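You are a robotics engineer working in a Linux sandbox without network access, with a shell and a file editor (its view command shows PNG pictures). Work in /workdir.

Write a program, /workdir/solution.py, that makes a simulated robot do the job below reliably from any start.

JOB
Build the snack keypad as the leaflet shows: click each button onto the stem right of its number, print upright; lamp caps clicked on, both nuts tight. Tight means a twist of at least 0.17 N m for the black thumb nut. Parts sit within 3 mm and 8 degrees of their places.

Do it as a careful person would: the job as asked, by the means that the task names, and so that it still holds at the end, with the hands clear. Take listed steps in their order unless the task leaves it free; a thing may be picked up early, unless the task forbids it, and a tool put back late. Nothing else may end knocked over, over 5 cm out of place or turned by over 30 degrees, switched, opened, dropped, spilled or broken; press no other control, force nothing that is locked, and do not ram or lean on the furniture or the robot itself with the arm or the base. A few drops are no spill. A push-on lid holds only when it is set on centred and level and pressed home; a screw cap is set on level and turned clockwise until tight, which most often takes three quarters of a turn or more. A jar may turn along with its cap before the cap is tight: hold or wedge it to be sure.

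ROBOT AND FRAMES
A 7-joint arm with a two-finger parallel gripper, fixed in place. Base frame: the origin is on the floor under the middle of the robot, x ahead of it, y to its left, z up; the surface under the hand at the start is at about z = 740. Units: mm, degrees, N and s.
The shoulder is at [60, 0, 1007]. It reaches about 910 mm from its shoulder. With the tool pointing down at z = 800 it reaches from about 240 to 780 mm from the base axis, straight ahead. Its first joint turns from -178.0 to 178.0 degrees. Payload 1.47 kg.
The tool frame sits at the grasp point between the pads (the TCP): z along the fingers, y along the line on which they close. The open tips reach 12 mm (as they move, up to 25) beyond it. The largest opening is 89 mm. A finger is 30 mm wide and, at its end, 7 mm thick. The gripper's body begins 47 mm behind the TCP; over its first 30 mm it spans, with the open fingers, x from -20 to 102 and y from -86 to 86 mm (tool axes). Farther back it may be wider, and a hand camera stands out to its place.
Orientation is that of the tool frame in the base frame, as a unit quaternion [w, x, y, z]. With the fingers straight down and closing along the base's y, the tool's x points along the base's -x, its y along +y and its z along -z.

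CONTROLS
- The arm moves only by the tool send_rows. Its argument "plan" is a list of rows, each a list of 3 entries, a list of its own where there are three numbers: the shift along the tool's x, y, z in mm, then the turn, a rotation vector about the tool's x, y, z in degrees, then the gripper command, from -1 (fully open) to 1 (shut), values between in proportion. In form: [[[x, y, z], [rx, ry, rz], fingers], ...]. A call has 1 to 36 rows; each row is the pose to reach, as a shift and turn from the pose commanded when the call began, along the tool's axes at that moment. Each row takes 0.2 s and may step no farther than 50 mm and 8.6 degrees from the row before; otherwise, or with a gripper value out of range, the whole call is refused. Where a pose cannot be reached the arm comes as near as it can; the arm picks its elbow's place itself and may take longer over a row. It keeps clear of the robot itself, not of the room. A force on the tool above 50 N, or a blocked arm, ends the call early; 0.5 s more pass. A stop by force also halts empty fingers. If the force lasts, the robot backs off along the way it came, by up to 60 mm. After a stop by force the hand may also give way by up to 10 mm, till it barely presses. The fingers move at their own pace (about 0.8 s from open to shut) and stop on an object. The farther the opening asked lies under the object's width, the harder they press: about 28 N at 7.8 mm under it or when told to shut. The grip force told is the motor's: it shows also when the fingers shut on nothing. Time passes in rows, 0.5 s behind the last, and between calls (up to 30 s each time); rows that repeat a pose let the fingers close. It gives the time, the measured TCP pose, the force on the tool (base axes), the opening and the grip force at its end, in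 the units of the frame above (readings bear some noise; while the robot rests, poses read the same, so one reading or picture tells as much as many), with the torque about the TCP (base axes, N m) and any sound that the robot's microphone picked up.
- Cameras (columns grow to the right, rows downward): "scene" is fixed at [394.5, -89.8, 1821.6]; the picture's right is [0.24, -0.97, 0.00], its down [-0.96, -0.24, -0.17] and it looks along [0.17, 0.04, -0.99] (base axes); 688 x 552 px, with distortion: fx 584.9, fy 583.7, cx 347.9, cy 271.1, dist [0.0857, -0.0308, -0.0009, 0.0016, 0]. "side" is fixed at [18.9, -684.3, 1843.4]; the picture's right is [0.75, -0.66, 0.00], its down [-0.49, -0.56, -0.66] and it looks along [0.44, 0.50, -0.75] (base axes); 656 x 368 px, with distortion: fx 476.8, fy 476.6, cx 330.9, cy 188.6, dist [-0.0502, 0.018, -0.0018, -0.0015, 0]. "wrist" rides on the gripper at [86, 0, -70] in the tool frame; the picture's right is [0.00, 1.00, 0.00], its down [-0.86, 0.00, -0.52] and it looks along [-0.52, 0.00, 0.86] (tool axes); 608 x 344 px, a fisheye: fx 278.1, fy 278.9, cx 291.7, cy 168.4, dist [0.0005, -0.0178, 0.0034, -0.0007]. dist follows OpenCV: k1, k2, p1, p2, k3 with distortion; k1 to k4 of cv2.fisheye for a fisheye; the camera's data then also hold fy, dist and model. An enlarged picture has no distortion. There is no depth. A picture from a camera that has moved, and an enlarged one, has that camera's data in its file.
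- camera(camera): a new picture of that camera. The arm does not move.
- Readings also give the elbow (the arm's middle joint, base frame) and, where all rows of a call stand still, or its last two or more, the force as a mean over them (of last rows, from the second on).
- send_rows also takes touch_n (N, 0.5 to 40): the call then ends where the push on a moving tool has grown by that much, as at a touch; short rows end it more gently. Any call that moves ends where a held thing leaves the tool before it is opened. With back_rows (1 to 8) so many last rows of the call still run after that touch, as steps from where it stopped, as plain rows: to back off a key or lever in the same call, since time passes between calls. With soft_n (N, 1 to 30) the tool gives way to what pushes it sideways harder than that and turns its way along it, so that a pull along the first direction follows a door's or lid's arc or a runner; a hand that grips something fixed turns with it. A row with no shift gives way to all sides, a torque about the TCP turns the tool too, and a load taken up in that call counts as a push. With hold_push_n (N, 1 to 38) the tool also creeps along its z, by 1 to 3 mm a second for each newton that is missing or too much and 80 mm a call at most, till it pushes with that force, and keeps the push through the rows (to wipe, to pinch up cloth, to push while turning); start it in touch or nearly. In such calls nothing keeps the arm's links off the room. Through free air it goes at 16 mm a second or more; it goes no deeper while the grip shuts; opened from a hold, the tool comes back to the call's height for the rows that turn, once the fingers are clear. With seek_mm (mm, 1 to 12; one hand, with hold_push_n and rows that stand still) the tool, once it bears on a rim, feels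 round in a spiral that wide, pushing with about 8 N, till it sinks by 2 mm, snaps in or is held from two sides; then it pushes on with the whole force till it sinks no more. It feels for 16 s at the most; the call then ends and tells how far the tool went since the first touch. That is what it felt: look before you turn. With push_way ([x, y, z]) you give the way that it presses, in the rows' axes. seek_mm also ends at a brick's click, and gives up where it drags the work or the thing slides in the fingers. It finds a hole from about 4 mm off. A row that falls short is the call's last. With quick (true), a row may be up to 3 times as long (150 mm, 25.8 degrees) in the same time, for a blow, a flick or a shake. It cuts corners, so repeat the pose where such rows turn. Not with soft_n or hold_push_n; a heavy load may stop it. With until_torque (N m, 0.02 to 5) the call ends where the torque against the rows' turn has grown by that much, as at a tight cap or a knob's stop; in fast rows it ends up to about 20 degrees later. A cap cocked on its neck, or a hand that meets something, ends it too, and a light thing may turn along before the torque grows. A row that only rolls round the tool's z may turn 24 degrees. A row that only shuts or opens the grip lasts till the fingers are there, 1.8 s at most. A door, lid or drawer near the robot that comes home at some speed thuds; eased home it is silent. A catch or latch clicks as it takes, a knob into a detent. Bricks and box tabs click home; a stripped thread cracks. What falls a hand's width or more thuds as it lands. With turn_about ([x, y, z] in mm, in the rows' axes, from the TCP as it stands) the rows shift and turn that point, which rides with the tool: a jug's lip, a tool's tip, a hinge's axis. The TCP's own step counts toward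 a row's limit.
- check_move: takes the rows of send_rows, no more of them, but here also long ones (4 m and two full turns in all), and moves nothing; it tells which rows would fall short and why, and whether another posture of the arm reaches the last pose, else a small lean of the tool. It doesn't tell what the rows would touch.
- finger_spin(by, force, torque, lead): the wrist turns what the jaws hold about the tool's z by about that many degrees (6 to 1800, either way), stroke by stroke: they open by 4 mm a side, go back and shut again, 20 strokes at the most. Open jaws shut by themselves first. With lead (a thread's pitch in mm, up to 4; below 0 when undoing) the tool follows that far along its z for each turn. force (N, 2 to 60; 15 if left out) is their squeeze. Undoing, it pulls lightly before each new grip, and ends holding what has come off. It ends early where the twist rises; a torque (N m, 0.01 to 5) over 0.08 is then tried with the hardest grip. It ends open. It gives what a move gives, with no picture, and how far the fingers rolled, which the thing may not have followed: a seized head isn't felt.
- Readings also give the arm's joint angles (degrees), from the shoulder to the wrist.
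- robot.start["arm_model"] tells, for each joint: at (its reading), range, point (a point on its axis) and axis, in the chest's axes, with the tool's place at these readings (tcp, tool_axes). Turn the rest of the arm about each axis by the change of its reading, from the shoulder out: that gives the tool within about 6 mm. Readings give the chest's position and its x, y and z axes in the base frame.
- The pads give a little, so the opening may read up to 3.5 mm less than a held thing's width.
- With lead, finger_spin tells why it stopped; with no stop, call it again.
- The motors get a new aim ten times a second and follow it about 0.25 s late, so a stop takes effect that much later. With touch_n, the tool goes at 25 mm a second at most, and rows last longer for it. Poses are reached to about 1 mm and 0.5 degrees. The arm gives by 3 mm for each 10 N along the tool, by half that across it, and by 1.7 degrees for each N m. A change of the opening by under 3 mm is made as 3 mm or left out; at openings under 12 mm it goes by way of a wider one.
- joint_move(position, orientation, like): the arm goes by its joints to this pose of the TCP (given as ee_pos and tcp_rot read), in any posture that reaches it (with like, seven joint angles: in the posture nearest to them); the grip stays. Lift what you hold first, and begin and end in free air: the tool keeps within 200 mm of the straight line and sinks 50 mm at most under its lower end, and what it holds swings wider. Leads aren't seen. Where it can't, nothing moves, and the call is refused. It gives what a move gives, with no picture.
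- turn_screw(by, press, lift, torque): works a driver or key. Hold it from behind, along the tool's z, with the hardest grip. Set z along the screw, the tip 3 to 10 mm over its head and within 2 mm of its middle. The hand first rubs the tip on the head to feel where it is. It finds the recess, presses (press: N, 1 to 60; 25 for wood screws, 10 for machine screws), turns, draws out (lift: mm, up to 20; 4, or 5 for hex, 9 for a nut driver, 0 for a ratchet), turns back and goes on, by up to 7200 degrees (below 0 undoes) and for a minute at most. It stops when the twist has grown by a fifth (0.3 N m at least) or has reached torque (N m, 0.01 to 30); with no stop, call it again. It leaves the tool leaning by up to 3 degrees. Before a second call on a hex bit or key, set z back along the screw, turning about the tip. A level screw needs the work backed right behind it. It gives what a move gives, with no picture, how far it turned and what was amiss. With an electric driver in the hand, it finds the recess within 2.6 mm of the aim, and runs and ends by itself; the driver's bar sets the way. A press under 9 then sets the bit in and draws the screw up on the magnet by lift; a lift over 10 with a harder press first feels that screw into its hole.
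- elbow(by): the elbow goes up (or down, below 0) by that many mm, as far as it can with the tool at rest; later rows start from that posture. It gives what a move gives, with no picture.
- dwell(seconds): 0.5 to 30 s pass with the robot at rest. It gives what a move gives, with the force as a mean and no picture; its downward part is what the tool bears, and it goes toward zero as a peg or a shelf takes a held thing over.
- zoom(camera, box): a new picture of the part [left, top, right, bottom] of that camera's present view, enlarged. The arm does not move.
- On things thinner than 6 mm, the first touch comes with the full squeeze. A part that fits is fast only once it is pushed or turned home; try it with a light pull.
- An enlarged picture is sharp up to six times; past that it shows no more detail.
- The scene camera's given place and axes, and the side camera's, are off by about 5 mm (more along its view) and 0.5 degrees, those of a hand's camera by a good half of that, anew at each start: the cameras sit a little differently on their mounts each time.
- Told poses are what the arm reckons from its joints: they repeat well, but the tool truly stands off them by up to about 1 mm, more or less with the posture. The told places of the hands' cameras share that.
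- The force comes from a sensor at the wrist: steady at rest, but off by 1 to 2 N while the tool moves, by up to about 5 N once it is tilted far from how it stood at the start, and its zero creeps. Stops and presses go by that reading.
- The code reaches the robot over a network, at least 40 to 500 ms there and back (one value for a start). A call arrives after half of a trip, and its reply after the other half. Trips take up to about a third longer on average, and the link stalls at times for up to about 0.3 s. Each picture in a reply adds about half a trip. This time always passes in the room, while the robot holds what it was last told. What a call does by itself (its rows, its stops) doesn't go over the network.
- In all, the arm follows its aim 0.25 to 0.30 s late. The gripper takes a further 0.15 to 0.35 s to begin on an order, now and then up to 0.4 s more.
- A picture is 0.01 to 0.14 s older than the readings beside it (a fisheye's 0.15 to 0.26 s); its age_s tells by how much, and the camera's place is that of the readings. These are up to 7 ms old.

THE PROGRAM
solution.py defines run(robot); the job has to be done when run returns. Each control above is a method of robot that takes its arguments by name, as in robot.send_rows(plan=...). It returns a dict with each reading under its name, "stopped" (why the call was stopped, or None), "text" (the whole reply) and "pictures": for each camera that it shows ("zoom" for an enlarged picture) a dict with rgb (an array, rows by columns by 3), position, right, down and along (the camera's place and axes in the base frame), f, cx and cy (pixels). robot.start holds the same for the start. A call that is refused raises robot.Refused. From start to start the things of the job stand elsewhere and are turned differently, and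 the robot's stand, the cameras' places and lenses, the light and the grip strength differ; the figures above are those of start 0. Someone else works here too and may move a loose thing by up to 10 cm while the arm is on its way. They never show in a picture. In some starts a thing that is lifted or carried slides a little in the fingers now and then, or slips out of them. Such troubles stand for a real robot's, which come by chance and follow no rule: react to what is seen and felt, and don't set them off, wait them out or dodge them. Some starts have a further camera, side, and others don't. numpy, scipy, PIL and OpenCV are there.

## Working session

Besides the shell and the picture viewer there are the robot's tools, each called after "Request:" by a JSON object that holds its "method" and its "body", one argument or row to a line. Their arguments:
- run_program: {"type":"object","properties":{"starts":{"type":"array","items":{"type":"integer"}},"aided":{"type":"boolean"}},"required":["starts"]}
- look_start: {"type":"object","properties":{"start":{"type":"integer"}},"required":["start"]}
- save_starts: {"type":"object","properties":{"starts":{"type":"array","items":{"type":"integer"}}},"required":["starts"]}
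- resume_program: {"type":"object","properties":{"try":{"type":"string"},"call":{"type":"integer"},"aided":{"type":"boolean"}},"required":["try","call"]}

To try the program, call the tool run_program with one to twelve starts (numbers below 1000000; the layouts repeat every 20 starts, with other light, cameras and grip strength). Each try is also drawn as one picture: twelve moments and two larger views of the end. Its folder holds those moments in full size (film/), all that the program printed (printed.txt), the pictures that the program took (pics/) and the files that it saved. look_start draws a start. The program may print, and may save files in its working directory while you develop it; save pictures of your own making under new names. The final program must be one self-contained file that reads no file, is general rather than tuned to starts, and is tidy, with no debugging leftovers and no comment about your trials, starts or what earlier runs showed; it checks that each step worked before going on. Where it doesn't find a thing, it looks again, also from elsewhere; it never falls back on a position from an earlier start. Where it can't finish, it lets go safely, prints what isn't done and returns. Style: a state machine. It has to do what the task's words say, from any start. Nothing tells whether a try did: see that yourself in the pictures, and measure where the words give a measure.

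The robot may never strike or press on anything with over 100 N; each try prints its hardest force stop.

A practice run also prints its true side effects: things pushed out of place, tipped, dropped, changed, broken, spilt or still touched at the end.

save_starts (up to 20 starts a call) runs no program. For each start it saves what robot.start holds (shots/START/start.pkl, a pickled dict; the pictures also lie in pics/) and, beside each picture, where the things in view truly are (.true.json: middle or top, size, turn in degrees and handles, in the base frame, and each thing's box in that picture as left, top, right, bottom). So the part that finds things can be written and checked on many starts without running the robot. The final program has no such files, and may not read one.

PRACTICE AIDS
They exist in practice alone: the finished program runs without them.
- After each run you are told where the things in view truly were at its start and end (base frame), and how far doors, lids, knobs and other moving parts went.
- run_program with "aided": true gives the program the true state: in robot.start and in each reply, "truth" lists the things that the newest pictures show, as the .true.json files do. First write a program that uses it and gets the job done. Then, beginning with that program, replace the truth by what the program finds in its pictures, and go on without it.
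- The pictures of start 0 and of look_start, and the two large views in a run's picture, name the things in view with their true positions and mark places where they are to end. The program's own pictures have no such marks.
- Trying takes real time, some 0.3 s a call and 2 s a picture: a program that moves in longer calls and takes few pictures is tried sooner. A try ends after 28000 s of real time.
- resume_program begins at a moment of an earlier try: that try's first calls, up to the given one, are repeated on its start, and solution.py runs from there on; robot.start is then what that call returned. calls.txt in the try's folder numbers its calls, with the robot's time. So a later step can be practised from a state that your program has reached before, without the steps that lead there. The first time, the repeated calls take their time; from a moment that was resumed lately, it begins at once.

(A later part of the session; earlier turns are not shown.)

```bash
cd /workdir && cat src/10_head.py src/20_shapes.py src/25_kit.py && head -c 1500 src/26_prints.py && echo && tail -n 12 src/26_prints.py | cut -c1-160 && cat src/30_view.py
```

```text
"""Builds the snack keypad: lamp caps and buttons, then the face plate, then both thumb nuts.

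Units are mm, degrees and N. The hand's orientation is written as a heading (the way its camera
side faces) and a tilt about the line on which the fingers close (above 0 lifts the camera side).
"""
import contextlib
import functools
import itertools
from dataclasses import dataclass, field

import cv2
import numpy as np
from scipy import ndimage
from scipy.optimize import least_squares
from scipy.spatial.transform import Rotation

EX, EY, UP = np.eye(3)


# ---------------------------------------------------------------- geometry

def unit(v):
    return v / np.maximum(np.linalg.norm(v, axis=-1, keepdims=True), 1e-9)


def wrap(angle):
    return (angle + 180) % 360 - 180


def turn(vector):
    """The rotation matrix of a rotation vector in degrees."""
    return cv2.Rodrigues(np.radians(np.asarray(vector, float)))[0]


def turn_vector(rot):
    return Rotation.from_matrix(rot).as_rotvec(degrees=True)


def bearing(v):
    return float(np.degrees(np.arctan2(v[1], v[0])))


def angle_between(a, b):
    return float(np.degrees(np.arccos(np.clip(unit(a) @ unit(b), -1, 1))))


def level(heading):
    return turn(UP * heading) @ EX


def hand(heading, tilt=0.0):
    return turn(UP * heading) @ np.diag([1.0, -1.0, -1.0]) @ turn(EY * tilt)


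@dataclass
class Pose:
    at: np.ndarray
    rot: np.ndarray = field(default_factory=lambda: np.eye(3))

    def place(self, points):
        return np.asarray(points, float) @ self.rot.T + self.at

    def local(self, points):
        return (np.asarray(points, float) - self.at) @ self.rot

    def __matmul__(self, other):
        return Pose(self.place(other.at), self.rot @ other.rot)

    def inverse(self):
        return Pose(-self.at @ self.rot, self.rot.T)

    def shifted(self, by):
        return Pose(self.at + by, self.rot)

    @property
    def axis(self):
        return self.rot[:, 2]

    @property
    def lean(self):
        return angle_between(self.axis, UP)

    @property
    def yaw(self):
        return bearing(self.rot[:, 0])


# ---------------------------------------------------------------- shapes

class Shape:
    """Points on the edges of a solid, each with its tangent and the normals of its two faces."""

    def __init__(self, *edge_lists):
        rows = [np.broadcast_arrays(*[np.atleast_2d(np.asarray(v, float)) for v in edge])
                for edges in edge_lists for edge in edges]
        self.points, self.tangents, self.face_a, self.face_b, crease = map(np.vstack, zip(*rows))
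        self.crease = crease[:, 0] > 0

    def edges_seen(self, pose, eye):
        """The edge points that face the eye, the way out across each, and which are outline."""
        sight = pose.local(eye) - self.points
        a, b = (np.sum(face * sight, axis=1) > 0 for face in (self.face_a, self.face_b))
        seen = (a != b) | (a & self.crease)
        across = unit(np.cross(self.tangents[seen], sight[seen]))
        outward = np.sum(across * (self.face_a + self.face_b)[seen], axis=1, keepdims=True) >= 0
        return pose.place(self.points[seen]), np.where(outward, across, -across) @ pose.rot.T, (a != b)[seen]


def lathe(profile, centre=(0, 0, 0), count=60):
    """The edges of a solid of revolution from its (radius, height, is a crease) corners."""
    def spokes(offset):
        angles = (np.arange(count) + offset) * 2 * np.pi / count
        return np.column_stack([np.cos(angles), np.sin(angles), np.zeros(count)])

    out, before, after = spokes(0), spokes(-0.5), spokes(0.5)
    corners = np.array(profile, float)[:, :2]
    slopes = unit(np.diff(corners, axis=0))
    edges = []
    for k, ((r, z), (dr, dz)) in enumerate(zip(corners, slopes)):
        if k:
            below = slopes[k - 1]
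            edges.append((centre + out * r + UP * z, np.cross(UP, out), out * below[1] - UP * below[0],
                          out * dz - UP * dr, profile[k][2]))
        if dz:
            length = np.linalg.norm(corners[k + 1] - corners[k])
            steps = max(1, round(length))
            for s in (np.arange(steps) + 0.5) * length / steps:
                edges.append((centre + out * (r + s * dr) + UP * (z + s * dz), out * dr + UP * dz,
                              before * dz - UP * dr, after * dz - UP * dr, False))
    return edges


def block(low, high, spacing=1.0):
    """The edges of a box."""
    edges = []
    for along in range(3):
        i, j = (along + 1) % 3, (along + 2) % 3
        for si, sj in itertools.product((0, 1), repeat=2):
            run = np.arange(low[along] + spacing / 2, high[along], spacing)
            points = np.zeros((len(run), 3))
            points[:, along], points[:, i], points[:, j] = run, (low, high)[si][i], (low, high)[sj][j]
            axes = np.eye(3)
            edges.append((points, axes[along], axes[i] * (2 * si - 1), axes[j] * (2 * sj - 1), False))
    return edges


# ---------------------------------------------------------------- the kit
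# Places are in the frame of the circuit board's top face: x toward its top row, y to the left.

NUMBERS = [str(n) for n in range(1, 13)]
SEATS = {"red cap": (55, 66), "green cap": (55, 36), "C": (55, -57),
         **{name: (20 - 36 * (k // 4), 57 - 38 * (k % 4)) for k, name in enumerate(NUMBERS)}}
STUDS = {"left nut": (-8, 101), "right nut": (-8, -101)}
BASE_TOP, STEM_TOP, WALL_TOP, STUD_TOP = 3.0, 10.0, 8.0, 24.0
SEATED_FOOT, PLATE_TOP = 2.7, 10.5
STEPS = [*SEATS, "plate", *STUDS]


def stem_edges(x=0.0, y=0.0, count=32):
    """A stem on its square base."""
    profile = [(0, BASE_TOP, 0), (3.2, BASE_TOP, 0), (3.2, 8.8, 1), (2, STEM_TOP, 1), (0, STEM_TOP, 0)]
    return block((x - 6, y - 6, 0), (x + 6, y + 6, BASE_TOP)) + lathe(profile, (x, y, 0), count)


STEM = Shape(stem_edges())
STUD = Shape(lathe([(3, PLATE_TOP + 1, 0), (3, 22.4, 0), (2, STUD_TOP, 1), (0, STUD_TOP, 0)], count=32))


@dataclass(eq=False)
class Kind:
    """A round part. Its frame lies at its middle, z toward its top and x toward the top of its print."""
    name: str
    radius: float
    half: float      # half its height
    straight: float  # its side is straight up to here
    lifts: tuple     # how far over its foot the fingertips may end when it is fitted
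    shape: Shape

    def height(self, axis):
        """How far it reaches over and under its middle when its axis points some way."""
        return self.half * abs(axis[2]) + self.radius * np.hypot(*axis[:2])


BUTTON = Kind("button", 11, 9.5, 8, (8,),
              Shape(lathe([(0, -9.5, 0), (4.8, -9.5, 1), (11, -9.5, 1), (11, 8, 1), (9.45, 9.7, 1), (0, 9.7, 0)])))
CAP = Kind("cap", 7.5, 9.75, 5.25, (5.5, 7.5),
           Shape(lathe([(0, -9.75, 0), (4.8, -9.75, 1), (7, -9.75, 1), (7.5, -9.25, 0), (7.5, 5.25, 0), (6, 8.25, 0),
                        (3, 9.75, 0), (0, 9.75, 0)], count=48)))
NUT = Kind("nut", 11.8, 8.6, 8, (4,),
           Shape(lathe([(0, -8.5, 0), (4.4, -8.5, 1), (11.8, -8.5, 1), (11.8, 8.2, 1), (10.4, 9, 0), (0, 9, 0)])))

COLOURS = {"red cap": "red", "green cap": "green", "C": "red", "left nut": "black", "right nut": "black",
           **{name: ("blue", "white", "yellow")[k // 4] for k, name in enumerate(NUMBERS)}}
KINDS = {name: CAP if "cap" in name else NUT if "nut" in name else BUTTON for name in COLOURS}


def board_shape(fitted=()):
    """The stems of the board, and the tops of the parts that already cover some of them."""
    def top_edges(kind, x, y):
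        side, top = SEATED_FOOT + kind.half + kind.straight, SEATED_FOOT + 2 * kind.half
        profile = [(kind.radius, side - 4, 0), (kind.radius, side, 0), (kind.radius - top + side, top, 1), (0, top, 0)]
        return lathe(profile, (x, y, 0), 32)

    return Shape(*[top_edges(KINDS[name], *seat) if name in fitted else stem_edges(*seat, count=16)
                   for name, seat in SEATS.items()])


BOARD = board_shape()

# The plate's frame is the board's, raised to the plate's top face.
PLATE_HALF, PLATE_THICK = (75, 115), 3.0
HANDLE, HANDLE_HALF, HANDLE_TOP = (55, -8), (9, 26), 17.0
RAIL_TOP, MAT_TOP, TABLE_TOP = -10.0, -24.0, -32.0
TABLE_HEIGHT = 740.0
MAT_TONES = (-0.3, 0.02)


def hole_edges(x, y, radius):
    return lathe([(radius + 1, -PLATE_THICK, 0), (radius, -PLATE_THICK, 0), (radius, 0, 0), (radius + 1, 0, 0)],
                 (x, y, 0), count=round(3 * radius))


PLATE = Shape(block((-PLATE_HALF[0], -PLATE_HALF[1], -PLATE_THICK), (*PLATE_HALF, 0), spacing=3),
              *[hole_edges(*seat, KINDS[name].radius + 1) for name, seat in SEATS.items()],
              *[hole_edges(*stud, 4) for stud in STUDS.values()])


# The outlines of the prints, as right,up corners in tenths of a mm; a slash starts a new loop.
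PRINTS = {
    "1": "-8,47 -29,33 -30,18 -27,18 -11,28 -8,28 -8,-31 -10,-33 -30,-33 -31,-45 -23,-47 32,-47 33,-45 32,-33 "
         "14,-33 12,-31 12,46 9,47",
    "2": "-19,44 -30,34 -33,25 -32,21 -16,20 -10,30 1,32 8,28 10,18 5,9 -29,-24 -34,-34 -34,-46 30,-46 30,-32 "
         "-11,-31 -8,-26 17,-5 25,6 29,19 26,34 20,42 11,46 -7,47",
    "3": "-8,47 -18,44 -25,39 -32,29 -33,22 -31,20 -16,20 -10,29 -4,32 3,31 8,27 10,21 9,14 3,9 -10,8 -12,-4 "
         "-10,-7 2,-8 8,-11 12,-17 11,-25 6,-31 -2,-32 -11,-29 -17,-19 -33,-20 -35,-24 -30,-35 -22,-43 -9,-47 "
         "7,-47 22,-41 31,-29 32,-18 29,-9 23,-3 14,1 26,11 29,19 29,27 25,37 18,43 5,47",
    "4": "5,25 5,-12 -19,-13 -18,-8 / 21,48 4,47 1,46 -37,-14 -37,-24 -35,-27 4,-27 5,-45 7,-47 23,-47 24,-28 "
         "35,-27 37,-24 36,-14 25,-13 24,-11 24,46",
    "5": "-28,45 -31,-4 -17,-5 -8,1 1,2 7,-1 11,-5 13,-18 10,-27 2,-33 -9,-32 -19,-22 -33,-24 -32,-30 -25,-39 "
         "-16,-44 0,-46 13,-43 21,-38 28,-28 30,-18 29,-3 21,9 12,14 -1,15 -14,10 -14,30 -11,34 23,34 24,36 24,45",
    "6": "27,-27 27,-44 43,-44 43,-27 / -22,1 -15,0 -11,-2 -7,-7 -5,-14 -8,-27 -12,-31 -17,-33 -27,-30 -31,-26 "
         "-33,-18 -31,-5 / -22,46 -35,41 -45,30 -50,15 -51,-7 -48,-25 -42,-36 -31,-44 -17,-46 -4,-43 5,-36 10,-27 "
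         "11,-15 8,1 3,7 -4,11 -20,12 -34,5 -33,19 -26,31 -15,33 -6,24 8,27 5,36 -1,42 -9,45",
    "7": "29,45 -32,45 -32,34 -
    "10": "29,29 35,28 39,24 42,7 40,-19 36,-25 31,-27 24,-26 21,-23 18,-5 20,22 24,27 / -24,38 -37,38 -55,26 "
          "-54,17 -40,26 -37,24 -36,-12 -37,-26 -55,-28 -55,-37 -7,-37 -5,-36 -6,-28 -20,-28 -23,-26 / 27,39 15,36 "
          "8,26 5,13 4,-7 7,-22 13,-32 21,-37 34,-38 43,-35 51,-26 55,-12 55,9 53,22 48,32 40,38",
    "11": "26,38 7,25 8,17 22,25 26,24 26,-25 23,-28 7,-28 7,-37 56,-37 56,-28 42,-28 39,-25 39,37 / -37,38 -54,27 "
          "-55,18 -52,17 -40,25 -37,24 -36,-25 -39,-28 -55,-28 -55,-36 -54,-37 -6,-37 -6,-28 -20,-28 -23,-25 -23,37",
    "12": "-37,36 -55,23 -54,16 -40,24 -37,23 -37,-27 -39,-29 -55,-30 -55,-37 -53,-39 -7,-39 -5,-34 -6,-30 -20,-29 "
          "-23,-27 -23,35 / 16,35 8,28 5,18 17,17 22,25 32,27 39,23 41,15 35,4 7,-22 4,-29 4,-38 55,-38 54,-28 "
          "24,-28 21,-26 23,-22 50,4 54,13 52,27 47,33 38,37 27,37",
    "C": "-14,46 -31,37 -40,24 -44,4 -41,-20 -34,-33 -19,-44 -4,-47 19,-45 35,-35 41,-26 42,-20 26,-15 20,-24 "
         "12,-30 1,-32 -11,-29 -19,-22 -23,-12 -24,2 -23,14 -15,27 -3,32 6,32 15,29 25,17 39,20 41,24 34,36 22,44 "
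         "8,47",
}


# ---------------------------------------------------------------- pictures

def ramp(value, low, high):
    return np.clip((value - low) / (high - low), 0, 1)


def tones_of(rgb):
    """Log brightness, red against blue, and green against both."""
    r, g, b = np.moveaxis(np.log(rgb.astype(np.float32) + 5), -1, 0)
    return np.dstack([(r + 2 * g + b) / 4, r - b, g - (r + b) / 2])


def colour_share(tones, colour):
    """How much each pixel looks like a colour of the kit, from 0 to 1, in balanced tones."""
    light, warm, green = np.moveaxis(tones, -1, 0)
    plain = ramp(abs(green), 0.25, 0.12)
    if colour == "red":
        return ramp(green, -0.08, -0.3) * ramp(warm, 0.1, 0.4)
    if colour == "green":
        return ramp(green, 0.13, 0.35) * ramp(warm, 0.9, 0.6)
    if colour == "yellow":
        return ramp(green, 0.15, 0.35) * ramp(warm, 0.6, 1.0)
    if colour == "blue":
        return ramp(warm, -0.45, -0.75)
    grey = ramp(warm, -0.22, -0.08) * ramp(warm, 0.52, 0.36)
    if colour == "white":
        return plain * grey * ramp(light, -0.4, -0.15)
    return plain * ramp(light - 0.35 * grey, -0.55, -0.85) * ramp(warm, -0.75, -0.55)


class View:
    """An enlarged picture, which is that of a pinhole camera."""

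    def __init__(self, picture, cast=(0, 0)):
        self.camera = Pose(np.array(picture["position"], float),
                           np.column_stack([picture["right"], picture["down"], picture["along"]]))
        self.focal, self.middle = picture["f"], np.array([picture["cx"], picture["cy"]])
        self.rgb = picture["rgb"]
        self.tones = tones_of(cv2.GaussianBlur(self.rgb.astype(np.float32), (0, 0), 0.8))
        self.exposure = float(np.percentile(self.tones[::4, ::4, 0], 60))
        self.tones -= np.float32([self.exposure, *cast])
        self.hidden = np.zeros(self.rgb.shape[:2], np.uint8)

    def hide(self, spheres):
        """Marks what the robot's own body covers."""
        for *middle, radius in spheres:
            if self.camera.local(middle)[2] > radius + 10:
                size = (radius + 4) / self.pixel_size(middle)
                cv2.circle(self.hidden, np.round(self.project(middle)).astype(int), int(size), 1, -1)

    def project(self, points):
        local = self.camera.local(points)
        return local[..., :2] / np.maximum(local[..., 2:], 1) * self.focal + self.middle

    def shows(self, points, margin=0):
        pixels = self.project(points)
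        return np.all((pixels >= margin) & (pixels <= np.array(self.rgb.shape[1::-1]) - 1 - margin), axis=-1)

    def shows_past_hand(self, points):
        return self.shows(points, 2) & (self.sample(np.array(points, ndmin=3), self.hidden).squeeze() == 0)

    def sample(self, points, image=None):
        """The tones (or another image of this view) at a two-dimensional array of points."""
        pixels = self.project(points).astype(np.float32)
        return cv2.remap(self.tones if image is None else image, pixels[..., 0], pixels[..., 1],
                         cv2.INTER_LINEAR, borderMode=cv2.BORDER_REPLICATE)

    def pixel_size(self, point):
        return self.camera.local(point)[2] / self.focal

    def at_height(self, points, z):
        """Where the lines of sight through points pass a height."""
        sight = points - self.camera.at
        return self.camera.at + sight * (z - self.camera.at[2]) / sight[..., 2:]


def sheet(pose, half_x, half_y, step):
    """A grid of points in the x-y plane of a pose; rows run along its x, columns along its y."""
    x, y = np.meshgrid(*[np.arange(-round(h / step), round(h / step) + 1) * step for h in (half_x, half_y)],
                       indexing="ij")
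    return pose.place(np.dstack([x, y, np.zeros_like(x)]))


def contrast(view, points, step, outline, colour):
    """The change of tone over a step to both sides of each point; a colour's end counts most."""
    inner, outer = view.sample(points - step), view.sample(points + step)
    change = np.linalg.norm((outer - inner) * np.float32([1, 1, 1.5]), axis=-1)
    if colour is None:
        return change
    ends = np.maximum(colour_share(inner, colour) - colour_share(outer, colour), 0)
    return np.minimum(change, 0.3) + 0.6 * ends * outline


def slide_shape(view, shape, guess, reach, colour=None, ways=(EX, EY), step=1.0):
    """Tries a shape on a grid of shifts and gives the pose whose edges fit best, and how well."""
    points, across, outline = shape.edges_seen(guess, view.camera.at)
    keep = np.flatnonzero(outline | (colour is None))
    keep = keep[::1 + len(keep) // 400]
    grid = np.arange(-reach, reach + step / 2, step)
    shifts = np.array(list(itertools.product(grid, grid))) @ np.array(ways)
    tried = points[keep] + shifts[:, None]
    marks = np.minimum(contrast(view, tried, across[keep] * step, outline[keep], colour), 0.8)
    marks = np.mean(marks * view.shows(tried), axis=1)
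    return guess.shifted(shifts[marks.argmax()]), float(marks.max())


def find_edges(view, points, across, outline, reach, colour):
    """How far across each point the picture's edge lies, and how clear it is from 0 to 1."""
    offsets = np.linspace(-2.5, 2.5, 21) * reach
    step = across[:, None] * max(reach / 4, 1.2 * view.pixel_size(points.mean(axis=0)))
    strength = contrast(view, points[:, None] + across[:, None] * offsets[:, None], step,
                        outline[:, None], colour if reach > 0.3 else None)
    weight = strength ** 3 * np.exp(-0.5 * (offsets / reach) ** 2) + 1e-9
    peak = weight.max(axis=1) ** (1 / 3)
    return weight @ offsets / weight.sum(axis=1), peak ** 2 / (peak ** 2 + 0.12 ** 2)


def fit_shape(views, shape, guess, spread, colour=None, reaches=(1.5, 1, 0.6, 0.4, 0.25, 0.2)):
    """Moves a shape until its edges lie on those of the pictures; gives the pose and a score to 1.

    spread is how far the guess may be off: three shifts and three turns in the base's axes.
    """
    pose, moved = guess, np.zeros(6)
    prior = np.diag(1 / np.square(np.r_[spread[:3], np.radians(spread[3:])]))
    score = 0.0
    for reach in np.repeat(reaches, 2):
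        normal, pull, marks = prior.copy(), -prior @ moved, []
        for view in views:
            points, across, outline = shape.edges_seen(pose, view.camera.at)
            free = view.shows(points, 2) if colour else view.shows_past_hand(points)
            if free.sum() < 8:
                continue
            points, across, outline = points[free], across[free], outline[free]
            offset, clear = find_edges(view, points, across, outline, reach, colour)
            blur = max(reach, view.pixel_size(pose.at))
            weight = clear / (1 + (offset / blur) ** 2) / (3 * blur) ** 2
            slopes = np.hstack([across, np.cross(points - pose.at, across)])
            normal += slopes.T @ (slopes * weight[:, None])
            pull += slopes.T @ (weight * offset)
            marks.append(np.mean(clear * np.exp(-(offset / blur) ** 2)))
        step = np.linalg.solve(normal, pull)
        moved += step
        pose = Pose(pose.at + step[:3], turn(np.degrees(step[3:])) @ pose.rot)
        score = float(np.mean(marks)) if marks else 0.0
    return pose, score
```

```bash
cd /workdir && cat src/35_parts.py src/40_calib.py
```

```text
# ---------------------------------------------------------------- finding and reading parts

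GOOD_MATCH, PLATE_MATCH = 0.4, 0.55


def print_pattern(name, angle, step, size):
    """A print turned by an angle, laid out like a sheet(), with no mean and unit length."""
    loops = []
    for loop in PRINTS[name].split("/"):
        right, up = np.array([corner.split(",") for corner in loop.split()], float).T / 10
        x, y, _ = turn(UP * angle) @ np.array([up, -right, 0 * up])
        loops.append(np.round((np.column_stack([y, x]) / step + size // 2) * 16).astype(np.int32))
    pattern = cv2.fillPoly(np.zeros((size, size), np.uint8), loops, 255, cv2.LINE_AA, 4).astype(np.float32)
    disc = np.hypot(*(np.indices(pattern.shape) - size // 2)) <= size // 2
    pattern = (pattern - pattern[disc].mean()) * disc
    return pattern / np.linalg.norm(pattern)


def read_print(view, pose, names, most_turn=180):
    """Which of some names a button bears, and its pose turned to match; no name where none is made out."""
    step, size = 0.12, 127
    face = view.sample(sheet(pose @ Pose(UP * 9.7), 8.8, 8.8, step))[..., 0]
    strokes = cv2.MORPH_TOPHAT if COLOURS[names[0]] in ("red", "blue") else cv2.MORPH_BLACKHAT
    face = cv2.morphologyEx(face, strokes, cv2.getStructuringElement(cv2.MORPH_ELLIPSE, (29, 29)))
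    disc = np.hypot(*(np.indices(face.shape) - len(face) // 2)) <= len(face) // 2 - 4
    face = (face - np.median(face[disc])) * disc
    face = (face / (np.linalg.norm(face[disc] - face[disc].mean()) + 1e-6)).astype(np.float32)

    def rate(name, angle):
        return cv2.matchTemplate(face, print_pattern(name, angle, step, size), cv2.TM_CCORR).max(), name, angle

    rough = sorted((rate(name, angle) for name in names for angle in range(-most_turn, most_turn, 8)), reverse=True)
    score, name, angle = max(rate(name, angle + d) for _, name, angle in rough[:4] for d in np.arange(-4, 4.1, 0.5))
    return (name, pose @ Pose(np.zeros(3), turn(UP * angle))) if score > 0.72 else (None, pose)


def toward(axis, rot=np.eye(3)):
    """An orientation turned the shortest way until its z lies along an axis."""
    hinge = np.cross(rot[:, 2], axis)
    hinge = unit(hinge) if np.linalg.norm(hinge) > 1e-6 else rot[:, 0]
    return turn(hinge * angle_between(rot[:, 2], axis)) @ rot


def agreement(view, kind, pose, colour):
    """How well a part at a pose explains a picture: its colour ends at its outline, its creases show."""
    points, across, outline = kind.shape.edges_seen(pose, view.camera.at)
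    edge = contrast(view, points[:, None], across[:, None] * 0.6, True, colour)[:, 0]
    offset, clear = find_edges(view, points, across, outline, 0.25, None)
    sharp = clear * np.exp(-(offset / 0.3) ** 2)
    return float(np.mean((0.7 * np.minimum(edge, 0.8) + 0.4 * sharp)[outline])
                 + 0.3 * np.sum(sharp[~outline] - 0.3) / outline.sum())


def rough_poses(view, kinds, colour, near):
    """The likeliest ways in which a part stands, lies or leans near a point, judged from above."""
    families = [[UP], [level(a) * 0.45 + UP for a in range(0, 360, 45)],
                *[[level(a + b + c) for b in (0, 15, 30) for c in (0, 180)] for a in (0, 45, 90, 135)]]
    guesses = []
    for kind, axes in itertools.product(kinds, families):
        tried = [slide_shape(view, kind.shape, Pose(near, toward(axis)), 8, colour) for axis in axes]
        guesses.append((kind, *max(tried, key=lambda t: t[1])))
    return [guess[:2] for guess in sorted(guesses, key=lambda g: 0.05 * (10 < g[1].lean < 80) - g[2])[:4]]


def nudged(view, kind, pose, colour, reach=2.5):
    """A part's pose shifted a little along the floor to where a picture shows it, and its agreement there."""
    seen, _ = slide_shape(view, kind.shape, pose, reach, colour, step=0.5)
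    seen, _ = fit_shape([view], kind.shape, seen, (1, 1, 0.01, 0.01, 0.01, 3), colour, (0.6, 0.4, 0.25))
    return seen, agreement(view, kind, seen, colour)


def resting_poses(views, kind, guess, colour, floors):
    """A guess fitted flat on each floor, and leaning freely, each with the doubt that attaches to it."""
    above, shape = views[0], kind.shape
    if abs(guess.lean - 90) < 1 or abs(guess.axis[2]) > 0.99:
        for floor in floors:
            flat = Pose(above.at_height(guess.at, floor + kind.height(guess.axis)), guess.rot)
            yield fit_shape([above], shape, flat, (2, 2, 0.01, 0.01, 0.01, 10), colour)[0], 0.0
    pose, _ = fit_shape([above], shape, guess, (2, 2, 0.5, 5, 5, 8), colour, (1, 0.6, 0.4))
    ways = unit(pose.at - above.camera.at) * 1.5, unit(np.cross(pose.at - views[1].camera.at, UP)) / 5
    pose, _ = slide_shape(views[1], shape, pose, 8, colour, ways)
    pose, _ = fit_shape(views, shape, pose, (2, 2, 3, 8, 8, 8), colour)
    if pose.at[2] - kind.height(pose.axis) > min(floors) - 2:
        yield pose, 0.25 if min(pose.lean, abs(pose.lean - 90)) < 8 else 0.08


def locate(views, guesses, colour, floors):
    """The kind, label and pose of the part that fits the views best, and its agreement with each.

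    The first view is from above. A print that can be read tells which end of a button is its top.
    """
    found = []
    for (kind, guess), flip in itertools.product(guesses, (0, 180)):
        for pose, doubt in resting_poses(views, kind, guess @ Pose(np.zeros(3), turn(EX * flip)), colour, floors):
            seen, marks = zip(*[nudged(view, kind, pose, colour) for view in views])
            doubt += 0.15 * (pose.lean > 150 and kind is not BUTTON)
            doubt += 0.02 * max(np.sum((s.at - pose.at) ** 2) for s in seen)
            found.append((np.mean(marks) - doubt, kind, pose, seen, marks))
    found.sort(key=lambda f: -f[0])
    for merit, kind, pose, seen, marks in found[:5]:
        slant, k = min((angle_between(view.camera.at - pose.at, pose.axis), k) for k, view in enumerate(views))
        if kind is BUTTON and slant < 65 and merit > found[0][0] - 0.25:
            label, turned = read_print(views[k], seen[k], [name for name in PRINTS if COLOURS[name] == colour])
            if label:
                return kind, label, Pose(pose.at, toward(pose.axis, turned.rot)), marks
    _, kind, pose, _, marks = found[0]
    return kind, None, pose, marks


def measure_hold(view, part, expected):
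    """The pose of a part that is held upright, or None if it has slid or tipped in the fingers."""
    kind, colour = part.kind, part.colour
    seen, match = nudged(view, kind, expected, colour, 1.5)
    tipped, _ = fit_shape([view], kind.shape, seen, (1, 1, 0.01, 4, 4, 0.01), colour)
    slid = np.linalg.norm(seen.at - expected.at) > 1.5 or angle_between(tipped.axis, expected.axis) > 3.5
    if match < GOOD_MATCH or slid:
        return None
    label, seen = read_print(view, seen, [part.label], 40) if kind is BUTTON else (None, seen)
    return seen if label == part.label else None


def post_shift(view, shape, post):
    """How far a picture shows a stem or stud off its expected pose; None if it is not made out near there."""
    fits = [fit_shape([view], shape, post.shifted((x, y, 0)), (1, 1, 0.01, 0.01, 0.01, 0.01), reaches=(0.6, 0.3, 0.2))
            for x, y in itertools.product(np.linspace(-3, 3, 5), repeat=2)]
    pose, match = max(fits, key=lambda fit: fit[1])
    return pose.at - post.at if match > GOOD_MATCH else None


def measure_plate(views, guesses):
    """The pose of the plate that fits the views best, starting from each of some guesses; or None."""
    fits = [fit_shape(views, PLATE, guess, (2, 2, 4, 3, 3, 2), reaches=(3, 2, 1, 0.6, 0.4)) for guess in guesses]
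    pose, match = max(fits, key=lambda fit: fit[1], default=(None, 0))
    return pose if match > PLATE_MATCH else None


class Map:
    """Pictures laid flat on one height, a mm to a cell; rows run along x and columns along y."""

    def __init__(self, views, middle, half_x, half_y):
        self.views, self.points = views, sheet(Pose(np.array(middle, float)), half_x, half_y, 1.0)
        self.tones = np.zeros(self.points.shape, np.float32)
        self.covered = np.zeros(self.points.shape[:2], bool)
        for view in views:
            shown = view.shows_past_hand(self.points)
            self.tones[shown] = view.sample(self.points)[shown] + [view.exposure - views[0].exposure, 0, 0]
            self.covered |= shown

    def shows_around(self, point):
        cell = np.round(self.views[0].at_height(point, self.points[0, 0, 2]) - self.points[0, 0])[:2].astype(int)
        return bool(np.all(cell >= 14) and self.covered[cell[0] - 14:, cell[1] - 14:][:29, :29].sum() == 29 * 29)

    def mask(self, colour):
        return (colour_share(self.tones, colour) > 0.5) & self.covered

    def patches(self, mask, close=5, thin=7):
        """The cells of each solid patch of a mask, largest first."""
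        mask = mask.astype(np.uint8)
        for operation, size in ((cv2.MORPH_CLOSE, close), (cv2.MORPH_OPEN, thin)):
            mask = cv2.morphologyEx(mask, operation, cv2.getStructuringElement(cv2.MORPH_ELLIPSE, (size, size)))
        cells = ndimage.value_indices(ndimage.label(mask)[0], ignore_value=0)
        return sorted(cells.values(), key=lambda c: -len(c[0]))

    def rectangle(self, cells, z):
        """The pose and half sizes of the rectangle round a patch that lies at height z; y is its long way."""
        points = self.views[0].at_height(self.points[cells], z)
        (x, y), sides, angle = cv2.minAreaRect(points[:, :2].astype(np.float32))
        yaw = (angle + (90 if sides[0] > sides[1] else 0) + 90) % 180 - 90
        return Pose(np.array([x, y, z]), turn(UP * yaw)), np.sort(sides) / 2

    def mat_cells(self):
        _, warm, green = np.moveaxis(self.tones, -1, 0)
        patches = self.patches((warm > -0.6) & (warm < -0.02) & (abs(green) < 0.15) & self.covered, 3, 15)
        return patches[0] if patches and len(patches[0][0]) > 3000 else None

    def balance(self, cells):
        """Takes out the camera's colour cast, judged by cells of the mat, and gives it."""
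        cast = np.median(self.tones[cells], axis=0)[1:] - MAT_TONES
        for tones in (self.tones, *[view.tones for view in self.views]):
            tones[..., 1:] -= cast
        return cast

    def best_view(self, point):
        return min(self.views, key=lambda v: np.linalg.norm(v.project(point) - np.array(v.rgb.shape[1::-1]) / 2))

    def panel(self, colour, shape, z, allowed=True):
        """The pose of the board or the plate, found by its colour, size and edges; or None."""
        for cells in self.patches(self.mask(colour) & allowed, 9, 9)[:4]:
            pose, half = self.rectangle(cells, z)
            if np.all(abs(half - PLATE_HALF) < 22):
                view = self.best_view(pose.at)
                turned = [pose @ Pose(np.zeros(3), turn(UP * a)) for a in (0, 180)]
                pose, _ = max((slide_shape(view, shape, p, 16) for p in turned), key=lambda t: t[1])
                return fit_shape(self.views, shape, pose, (3, 3, 0.01, 0.01, 0.01, 3), reaches=(2, 1, 0.6))[0]
        return None

    def clutter(self, allowed):
        """The cells of each large thing that is neither table nor mat."""
        odd = np.any([self.mask(colour) for colour in set(COLOURS.values())], axis=0)
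        return [cells for cells in self.patches(odd & allowed, 9, 31) if len(cells[0]) > 2500]

    def spots(self, allowed, colours):
        """The colour and place of each patch of a part's size, clearest first."""
        disc = cv2.getStructuringElement(cv2.MORPH_ELLIPSE, (19, 19)).astype(np.float32)
        peaks = []
        for colour in sorted(colours):
            share = (colour_share(self.tones, colour) * (self.covered & allowed)).astype(np.float32)
            inside = cv2.GaussianBlur(cv2.filter2D(share, -1, disc / disc.sum()), (0, 0), 2)
            smooth = np.pad(cv2.blur(share, (7, 7)), 24)
            for cell in np.argwhere((inside > 0.25) & (inside == cv2.dilate(inside, np.uint8(disc)))):
                ring = np.array([smooth[tuple(cell + 24 + np.int32(level(a)[:2] * 23))] for a in range(0, 360, 20)])
                clear = inside[tuple(cell)] - ring.mean() - 0.7 * np.minimum(ring[:9], ring[9:]).max()
                peaks.append((clear * (0.7 if colour in ("white", "black") else 1), colour, self.points[tuple(cell)]))
        spots = []
        for clear, colour, point in sorted(peaks, key=lambda p: -p[0]):
            if clear > 0.36 and all(np.linalg.norm(point - other) > 19 for _, other in spots):
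                spots.append((colour, point))
        return spots


# ---------------------------------------------------------------- finding the board

def calibrate(views, board):
    """Finds the board and the error of the wrist camera's mount from views of the bare board."""
    marks = np.array([(x, y, BASE_TOP) for x, y in SEATS.values()])
    rough = np.median([slide_shape(view, BOARD, board, 48, step=1.5)[0].at for view in views], axis=0)
    board, sightings = Pose(rough, board.rot), []
    for view in views:
        seen, _ = slide_shape(view, BOARD, board, 14)
        seen, _ = fit_shape([view], BOARD, seen, (3, 3, 5, 1, 1, 2))
        sightings.append((view.camera, view.camera.local(seen.place(marks))))

    def unpack(x):
        return Pose(x[:3], turn(x[3:6])), Pose(board.at + x[6:9], turn(UP * x[9]) @ board.rot)

    def misses(x):
        fix, pose = unpack(x)
        gaps = [np.cross(unit(seen), (camera @ fix).local(pose.place(marks))) for camera, seen in sightings]
        return np.r_[np.ravel(gaps), x[:3] / 10, x[3:6], x[8] * 2]

    result = least_squares(misses, np.zeros(10), loss="soft_l1", f_scale=0.5)
    return *unpack(result.x), float(np.sqrt(np.mean(result.fun[:-7] ** 2) * 3))
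```

```bash
cd /workdir && cat src/50_bench.py src/60_arm.py
```

```text
# ---------------------------------------------------------------- what is in the way

PAD_HALF = 15.0
TIP = 25.3  # how far the fingertips reach beyond the TCP when they hold a part


def tip_reach(opening):
    return float(np.interp(opening, (22, 36, 64, 89), (TIP, 24.5, 20.5, 12)))


@functools.lru_cache
def hand_spheres(opening):
    """The hand as rows of x, y, z and radius in the tool's frame."""
    tip, inner = tip_reach(opening), opening / 2
    knuckles = [(0, y, z, 15) for y, z in np.linspace((inner + 8, tip - 42), (max(54, inner + 33), -38), 4)]
    half = np.array([
        *itertools.product(np.linspace(-PAD_HALF, PAD_HALF, 7), (inner, inner + 7), tip - np.r_[0, 6, 12, 20, 30], [0]),
        *itertools.product((-9, -3, 3, 9), [inner + 14], tip - np.r_[12, 20, 28], [0]),
        *knuckles,
        *itertools.product((-22, 0, 22), (12, 38), (-62, -88), [22]),
        *itertools.product((55, 84), [18], [-88], [20]),
        (104, 22, -88, 14), (98, 22, -74, 9), (-46, 18, -104, 24), (0, 0, -135, 52), (0, 0, -190, 55), (0, 0, -250, 62)])
    return np.vstack([half, half * [1, -1, 1, 1]])


def spheres_at(pose, spheres):
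    return np.column_stack([pose.place(spheres[:, :3]), spheres[:, 3]])


def prism(middle, top, half=(0, 0), radius=0.0, yaw=0.0):
    """An upright solid with a rounded rectangle for its outline."""
    return [middle[0], middle[1], top, half[0], half[1], radius, np.radians(yaw)]


def gap(spheres, prisms):
    """The least distance between spheres and prisms; below 0 where they overlap."""
    if not len(prisms):
        return np.inf
    x, y, top, half_x, half_y, radius, yaw = np.array(prisms).T
    dx, dy, above = spheres[:, :1] - x, spheres[:, 1:2] - y, spheres[:, 2:3] - top
    u, v = abs(dx * np.cos(yaw) + dy * np.sin(yaw)) - half_x, abs(dy * np.cos(yaw) - dx * np.sin(yaw)) - half_y
    aside = np.hypot(np.maximum(u, 0), np.maximum(v, 0)) + np.minimum(np.maximum(u, v), 0) - radius
    apart = np.where((aside > 0) & (above > 0), np.hypot(aside, above), np.maximum(aside, above))
    return float(np.min(apart - spheres[:, 3:]))


class Space:
    """The floors and things round the hand, and the leaflet that leans back behind the mat."""

    def __init__(self, floors, things, leaflet_foot):
        self.floors, self.things, self.leaflet_foot = np.array(floors), np.array(things), leaflet_foot

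    def room(self, spheres, over_floor=1.0):
        """How far spheres stay from all things; below 0 if they come too near a floor."""
        if gap(spheres, self.floors) < over_floor:
            return -1.0
        leaflet = self.leaflet_foot.local(spheres[:, :3]) @ unit(np.array([-1, 0, 0.36])) - spheres[:, 3]
        return min(gap(spheres, self.things), leaflet.min())

    def hand_room(self, pose, *openings):
        return min(self.room(spheres_at(pose, hand_spheres(round(opening)))) for opening in openings)


@dataclass(eq=False)
class Part:
    """A loose part. Its kind and a button's label are known once it was seen from close by."""
    colour: str
    pose: Pose
    kind: Kind = None
    label: str = None

    def outline(self):
        if self.kind is None:
            return prism(self.pose.at, self.pose.at[2] + 14, radius=16)
        steep, radius = abs(self.pose.axis[2]), self.kind.radius
        half = self.kind.half * np.hypot(*self.pose.axis[:2]), radius * (1 - steep)
        return prism(self.pose.at, self.pose.at[2] + self.kind.height(self.pose.axis), half, radius * steep,
                     bearing(self.pose.axis))

    def could_be(self, name):
        return self.colour == COLOURS[name] and self.kind in (None, KINDS[name]) and self.label in (None, name)


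class Bench:
    """What is known of the places of all things."""

    def __init__(self, board, mat, mat_half):
        self.board, self.mat, self.mat_half = board, mat, mat_half
        self.plate = None
        self.parts, self.fitted, self.clutter, self.rails, self.false_spots = [], [], [], [], []

    def height(self, over_board):
        return self.board.at[2] + over_board

    def post(self, name):
        """The pose of the foot of a part's stem or stud."""
        return self.board @ Pose(np.array([*{**SEATS, **STUDS}[name], 0.0]))

    def seat(self, name):
        """The pose of a part once it is fitted."""
        if name == "plate":
            return self.board @ Pose(UP * PLATE_TOP)
        return self.post(name).shifted(UP * ((PLATE_TOP if name in STUDS else SEATED_FOOT) + KINDS[name].half))

    def floors(self):
        panels = [prism(p.at, p.at[2], PLATE_HALF, yaw=p.yaw) for p in (self.board, self.plate) if p]
        return [prism(self.mat.at, self.height(TABLE_TOP), radius=1e4),
                prism(self.mat.at, self.height(MAT_TOP), self.mat_half, 1.0, self.mat.yaw), *panels]

    def floors_near(self, point, within=0.0):
        """The heights of the floors under a point or that close beside it, lowest first."""
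        return sorted(floor[2] for floor in self.floors() if gap(np.array([[*point[:2], 0, 0]]), [floor]) < within)

    def space(self, without=None, seat=None):
        """What is in the hand's way, but for the part that it handles and the seat that it is for."""
        def on_board(x, y, top, half=(0, 0), radius=0.0):
            return prism(self.board.place((x, y, 0)), self.height(top), half, radius, self.board.yaw)

        things = [part.outline() for part in self.parts if part is not without] + self.clutter + self.rails
        for side in (-1, 1):
            things += [on_board(side * 73, 0, WALL_TOP, (2, 115)), on_board(0, side * 113, WALL_TOP, (75, 2))]
        for name, (x, y) in {**SEATS, **STUDS}.items():
            if name in self.fitted:
                things.append(Part(COLOURS[name], self.seat(name), KINDS[name]).outline())
            elif name != seat:
                things.append(on_board(x, y, STUD_TOP if name in STUDS else STEM_TOP, radius=6))
        if self.plate and seat != "plate":
            handle = self.plate.place((*HANDLE, HANDLE_TOP))
            things.append(prism(handle, handle[2], HANDLE_HALF, yaw=self.plate.yaw))
        return Space(self.floors(), things, self.mat @ Pose(EX * (self.mat_half[0] + 10)))

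    def free_spots(self, part):
        """Level places well away from all other things, nearest to the part and the board first."""
        space = self.space(without=part)
        grid = sheet(self.mat @ Pose(EX * -70), self.mat_half[0] + 20, self.mat_half[1] - 60, 20).reshape(-1, 3)
        spots = [np.array([*point[:2], self.floors_near(point)[-1]]) for point in grid
                 if self.floors_near(point, 45) == self.floors_near(point, -45)
                 and gap(np.array([[*point[:2], 0, 0]]), space.things) > 55]
        return sorted((spot for spot in spots if spot[2] < self.height(MAT_TOP + 1)),
                      key=lambda spot: np.linalg.norm(spot - part.pose.at) + np.linalg.norm(spot - self.board.at))

    def over_panel(self, chart, with_plate=True):
        """Which cells of a map show the board or the loose plate."""
        over = np.zeros(chart.covered.shape, bool)
        for panel in filter(None, (self.board, with_plate and self.plate)):
            for z in (panel.at[2] + WALL_TOP, self.height(MAT_TOP)):
                over |= np.all(abs(panel.local(chart.views[0].at_height(chart.points, z))[..., :2])
                               < np.add(PLATE_HALF, 2), axis=-1)
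        return over

    def on_table(self, points):
        x, y, _ = np.moveaxis(self.mat.local(points), -1, 0)
        return (x < self.mat_half[0] + 5) & (x > -self.mat_half[0] - 235) & (abs(y + 25) < self.mat_half[1] + 85)

    def note(self, chart, lost_colour=None):
        """Brings the loose parts up to date with a map; the panels are searched only for a lost colour."""
        def middle(point):
            return chart.views[0].at_height(point, self.floors_near(point)[-1] + 10)

        def beside(point, others, distance):
            return any(np.linalg.norm((point - other)[:2]) < distance for other in others)

        table = self.on_table(chart.points)
        spots = chart.spots(table & ~self.over_panel(chart), set(COLOURS.values()))
        if lost_colour:
            spots += chart.spots(table & self.over_panel(chart, lost_colour != "white"), [lost_colour])
        taken = [self.seat(name).at for name in self.fitted] + self.false_spots
        spots = [(colour, middle(point)) for colour, point in spots if not beside(middle(point), taken, 12)
                 and gap(np.array([[*point[:2], 0, 0]]), self.clutter) > 0]
        for part in list(self.parts):
            same = [s for s in spots if s[0] == part.colour and beside(s[1], [part.pose.at], 9 if part.kind else 16)]
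            spots = [s for s in spots if not any(s is other for other in same)]
            if same and part.kind is None:
                part.pose = Pose(same[0][1])
            elif not same and chart.shows_around(part.pose.at) and part.pose.at[2] < self.height(0):
                self.parts.remove(part)
        known = [part.pose.at for part in self.parts]
        self.parts += [Part(colour, Pose(point)) for colour, point in spots if not beside(point, known, 17)]

    def confirm(self, part):
        """Keeps a part that was seen from close by, in place of whatever a map made of it."""
        self.parts = [other for other in self.parts if np.linalg.norm(other.pose.at - part.pose.at) > 15] + [part]

    def drop_panel_spots(self):
        """Forgets the spots on the panels that might have been a lost part, once that is found."""
        self.parts = [part for part in self.parts if part.kind or part.pose.at[2] < self.height(0)]

    def parts_near(self, point):
        """The loose parts that may be in the hand's way at a point, nearest first."""
        ranked = sorted(self.parts, key=lambda part: np.linalg.norm(part.pose.at - point))
        return [part for part in ranked if np.linalg.norm(part.pose.at - point) < 50]

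    def note_large_things(self, chart):
        """Finds the plate, while it is loose, and anything else that is big, in a map of the whole table."""
        if "plate" not in self.fitted:
            height = self.height(RAIL_TOP + PLATE_THICK)
            self.plate = chart.panel("white", PLATE, height, self.on_table(chart.points)) or self.plate
        near_mat = np.all(abs(self.mat.local(chart.points)[..., :2]) < self.mat_half + [0, 250], axis=-1)
        boxes = [chart.rectangle(cells, self.height(MAT_TOP))
                 for cells in chart.clutter(near_mat & ~self.over_panel(chart))]
        self.clutter = [prism(pose.at, self.height(TABLE_TOP + 70), half, 5, pose.yaw) for pose, half in boxes]

    def note_mat_edge(self, views):
        edges = Shape(block((*-self.mat_half, TABLE_TOP - MAT_TOP), (*self.mat_half, 0), spacing=1.5))
        self.mat, _ = fit_shape(views, edges, self.mat, (3, 3, 0.01, 0.01, 0.01, 0.01), reaches=(2, 1, 0.5))


# ---------------------------------------------------------------- the arm

class Setback(Exception):
    """A step did not work; the text says what was seen or felt."""


def pose_of(reading):
    w, x, y, z = reading["tcp_rot"]
    return Pose(np.array(reading["ee_pos"], float), Rotation.from_quat([x, y, z, w]).as_matrix())


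class Kinematics:
    """The arm's joints, to choose postures with the elbow up and the wrist untwisted."""

    def __init__(self, start):
        model = start["arm_model"]
        chest = Pose(np.array(start["chest position"]), np.array(start["chest axes"]).T)
        self.zero = np.array(model["at"])
        self.axes = unit(np.array(model["axis"]) @ chest.rot.T)
        self.points = chest.place(model["point"])
        self.tool = chest @ Pose(np.array(model["tcp"]), np.array(model["tool_axes"]).T)
        self.low, self.high = (np.array(model["range"]) + [10, -10]).T
        self.low[[1, 3]], self.high[3] = (-45, 45), 162
        self.shoulder = self.points[1]

    def forward(self, joints):
        """The tool's pose, its shift and turn for each degree of each joint, and the joints' places."""
        link, axes, points = Pose(np.zeros(3)), [], []
        for axis, point, angle in zip(self.axes, self.points, joints - self.zero):
            axes.append(link.rot @ axis)
            points.append(link.place(point))
            rot = turn(axis * angle)
            link = link @ Pose(point - rot @ point, rot)
        tool = link @ self.tool
        return tool, np.hstack([np.radians(np.cross(axes, tool.at - points)), axes]).T, points

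    def links(self, joints):
        """The arm from the shoulder to the wrist as spheres."""
        points = self.forward(joints)[2]
        middles = np.vstack([np.linspace(points[1], points[3], 6), np.linspace(points[3], points[5], 7)])
        return np.column_stack([middles, np.linspace(85, 60, len(middles))])

    def azimuth(self, point):
        return bearing(point - self.shoulder)

    def aloft(self, azimuth):
        """A high pose with the hand straight down, toward one side."""
        return Pose(self.shoulder + level(azimuth) * 450 + UP * 40, hand(azimuth))

    def posture(self, goal):
        """Joint angles that reach a pose well inside their limits, or None."""
        wrist = goal.at - goal.axis * 250
        azimuth = self.azimuth(wrist)
        outward = np.degrees(np.arcsin(goal.axis @ level(azimuth)))
        roll = wrap(azimuth - bearing(np.cross(UP, goal.rot[:, 1])))
        joints = np.array([azimuth, 30, 0, 95, 0, 55 - outward, np.clip(roll, -160, 160)])
        scale = np.array([1, 1, 1, 5, 5, 5])
        for _ in range(30):
            tool, slopes, _ = self.forward(joints)
            miss = np.r_[goal.at - tool.at, turn_vector(goal.rot @ tool.rot.T)] * scale
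            slopes = slopes * scale[:, None]
            bounded = np.clip(joints, self.low + 1, self.high - 1)
            wanted = np.where([0, 0, 1, 0, 1, 0, 0], 0, bounded)
            urge = np.where(bounded != joints, 1, [0, 0, 3e-4, 0, 3e-4, 0, 0])
            step = np.linalg.solve(slopes.T @ slopes + np.diag(urge + 1e-4),
                                   slopes.T @ miss + urge * (wanted - joints))
            joints = joints + step / max(1, abs(step).max() / 25)
            if abs(step).max() < 0.2:
                break
        inside = np.all((joints > self.low) & (joints < self.high)) and np.all(abs(joints[[2, 4]]) < (40, 70))
        return joints if inside and np.linalg.norm(miss) < 1.5 else None


class Arm:
    """Moves the hand and takes pictures. Poses are in the frame that the wrist camera tells."""

    CAMERA_AT = np.array([86.0, 0.0, -70.3])
    WIDEST = 88.8

    def __init__(self, robot):
        self.robot, self.reading = robot, robot.start
        self.joints = Kinematics(robot.start)
        self.opening = self.WIDEST
        self.offset = np.zeros(3)
        self.mount_error = Pose(np.zeros(3))
        self.casts = {"wrist": np.zeros(2), "scene": np.zeros(2)}
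        self.load = np.zeros((0, 4))
        self.fast = False  # whether the thing last taken has clicked on or come tight
        self.lens = self.full_picture("wrist")
        self.mount = Pose(self.CAMERA_AT, pose_of(robot.start).rot.T @ View(self.lens).camera.rot)

    @property
    def pose(self):
        return pose_of(self.reading).shifted(self.offset)

    @property
    def width(self):
        return self.reading["grip_width"]

    @property
    def angles(self):
        return np.array(self.reading["joint angles"])

    def body(self):
        """The hand and what it holds as spheres in the tool's frame."""
        return np.vstack([hand_spheres(round(self.width)), self.load])

    def full_picture(self, camera):
        return self.robot.start["pictures"].get(camera) or self.robot.camera(camera=camera)["pictures"][camera]

    def send(self, poses, **options):
        """Runs rows to the given poses; gives why they were stopped, or None."""
        start, fingers = self.pose, float(np.clip(1 - 2 * self.opening / self.WIDEST, -1, 1))
        plan = [[start.local(p.at).tolist(), turn_vector(start.rot.T @ p.rot).tolist(), fingers] for p in poses]
        self.reading = self.robot.send_rows(plan=plan, **options)
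        self.fast |= any(sound in str(self.reading.get("heard")) for sound in ("snap", "click"))
        return self.reading["stopped"]

    def line(self, goal, step=30.0, rest=1, **options):
        """Moves straight to a pose."""
        start = self.pose
        shift, spin = goal.at - start.at, turn_vector(goal.rot @ start.rot.T)
        count = 1 + int(max(min(np.linalg.norm(shift) / step, 30), np.linalg.norm(spin) / 7))
        path = [Pose(start.at + shift * s, turn(spin * s) @ start.rot) for s in np.arange(1, count + 1) / count]
        return self.send(path + path[-1:] * rest, **options)

    def move(self, goal, **options):
        """Moves straight to a pose through free air."""
        if self.line(goal, **options):
            raise Setback(f"a move was stopped: {self.reading['stopped']}")

    def press(self, force, rows=8, stir=0.0):
        """Pushes straight down with a force and gives way sideways, while it stirs in circles of some radius."""
        start = self.pose
        circles = [start.shifted(level(a) * stir * min(1, a / 180)) for a in range(45, 765, 45)] if stir else []
        self.send(circles + [start] * rows, hold_push_n=force, soft_n=max(2 if stir else 1, force / 8),
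                  push_way=(-UP @ start.rot).tolist())

    def ease_off(self):
        """Takes the push off what the hand bears on."""
        if self.reading["contact_force"][2] > 6:
            self.press(2, rows=5)

    def spin(self, by, torque):
        """Turns a nut with the fingers; gives why that ended early, or an empty text."""
        self.reading = self.robot.finger_spin(by=by, force=20, torque=torque, lead=float(np.sign(by)))
        self.opening = self.width if self.reading["grip_force"] < 5 else 0
        return self.reading["stopped"] or ""

    def lift(self, by, **options):
        self.move(self.pose.shifted(UP * by), **options)

    def grip(self, opening):
        self.opening = opening
        self.send([self.pose] * 3)

    def swing(self, goal, joints):
        """Moves by the joints to a pose, in a given posture; by rows on the same way if that is refused.

        It then waits for the hand to settle, as a picture is a little older than its readings.
        """
        x, y, z, w = Rotation.from_matrix(goal.rot).as_quat()
        try:
            self.reading = self.robot.joint_move(position=(goal.at - self.offset).tolist(),
                                                 orientation=[w, x, y, z], like=joints.tolist())
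        except self.robot.Refused:
            count = 2 + int(abs(joints - self.angles).max() / 3.5)
            path = [self.joints.forward(angles)[0] for angles in np.linspace(self.angles, joints, count)[1:]]
            path += [goal] * 3
            for first in range(0, len(path), 20):
                if self.send(path[first:first + 20]):
                    break
        if self.reading["stopped"]:
            raise Setback(f"a move was stopped: {self.reading['stopped']}")
        self.reading = self.robot.dwell(seconds=0.5)

    def look(self, point, half):
        """An enlarged wrist picture that shows so many mm to each side of a point."""
        local = (self.pose @ self.mount @ self.mount_error).local(point)
        off_axis = np.arctan2(np.hypot(*local[:2]), local[2])
        pixel = unit(local[:2]) * off_axis * self.lens["f"] + [self.lens["cx"], self.lens["cy"]]
        radius = np.arctan(half / np.linalg.norm(local)) * self.lens["f"]
        size = np.array(self.lens["rgb"].shape[1::-1])
        radius = min(radius, size.min() / 2)
        pixel = np.clip(pixel, radius, size - radius)
        reply = self.robot.zoom(camera="wrist", box=np.r_[pixel - radius, pixel + radius].tolist())
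        view = View(reply["pictures"]["zoom"], self.casts["wrist"])
        self.offset = view.camera.at - pose_of(self.reading).place(self.CAMERA_AT)
        view.camera = view.camera @ self.mount_error
        view.hide(spheres_at(self.pose, hand_spheres(round(self.width))))
        return view

    def overview(self):
        """The four quarters of the scene camera's picture, enlarged."""
        height, width = self.full_picture("scene")["rgb"].shape[:2]
        views = []
        for x, y in itertools.product((0, 0.47), repeat=2):
            reply = self.robot.zoom(camera="scene", box=[x * width, y * height, (x + 0.53) * width, (y + 0.53) * height])
            views.append(View(reply["pictures"]["zoom"], self.casts["scene"]))
            views[-1].hide(np.vstack([spheres_at(self.pose, self.body()), self.joints.links(self.angles)]))
        return views
```

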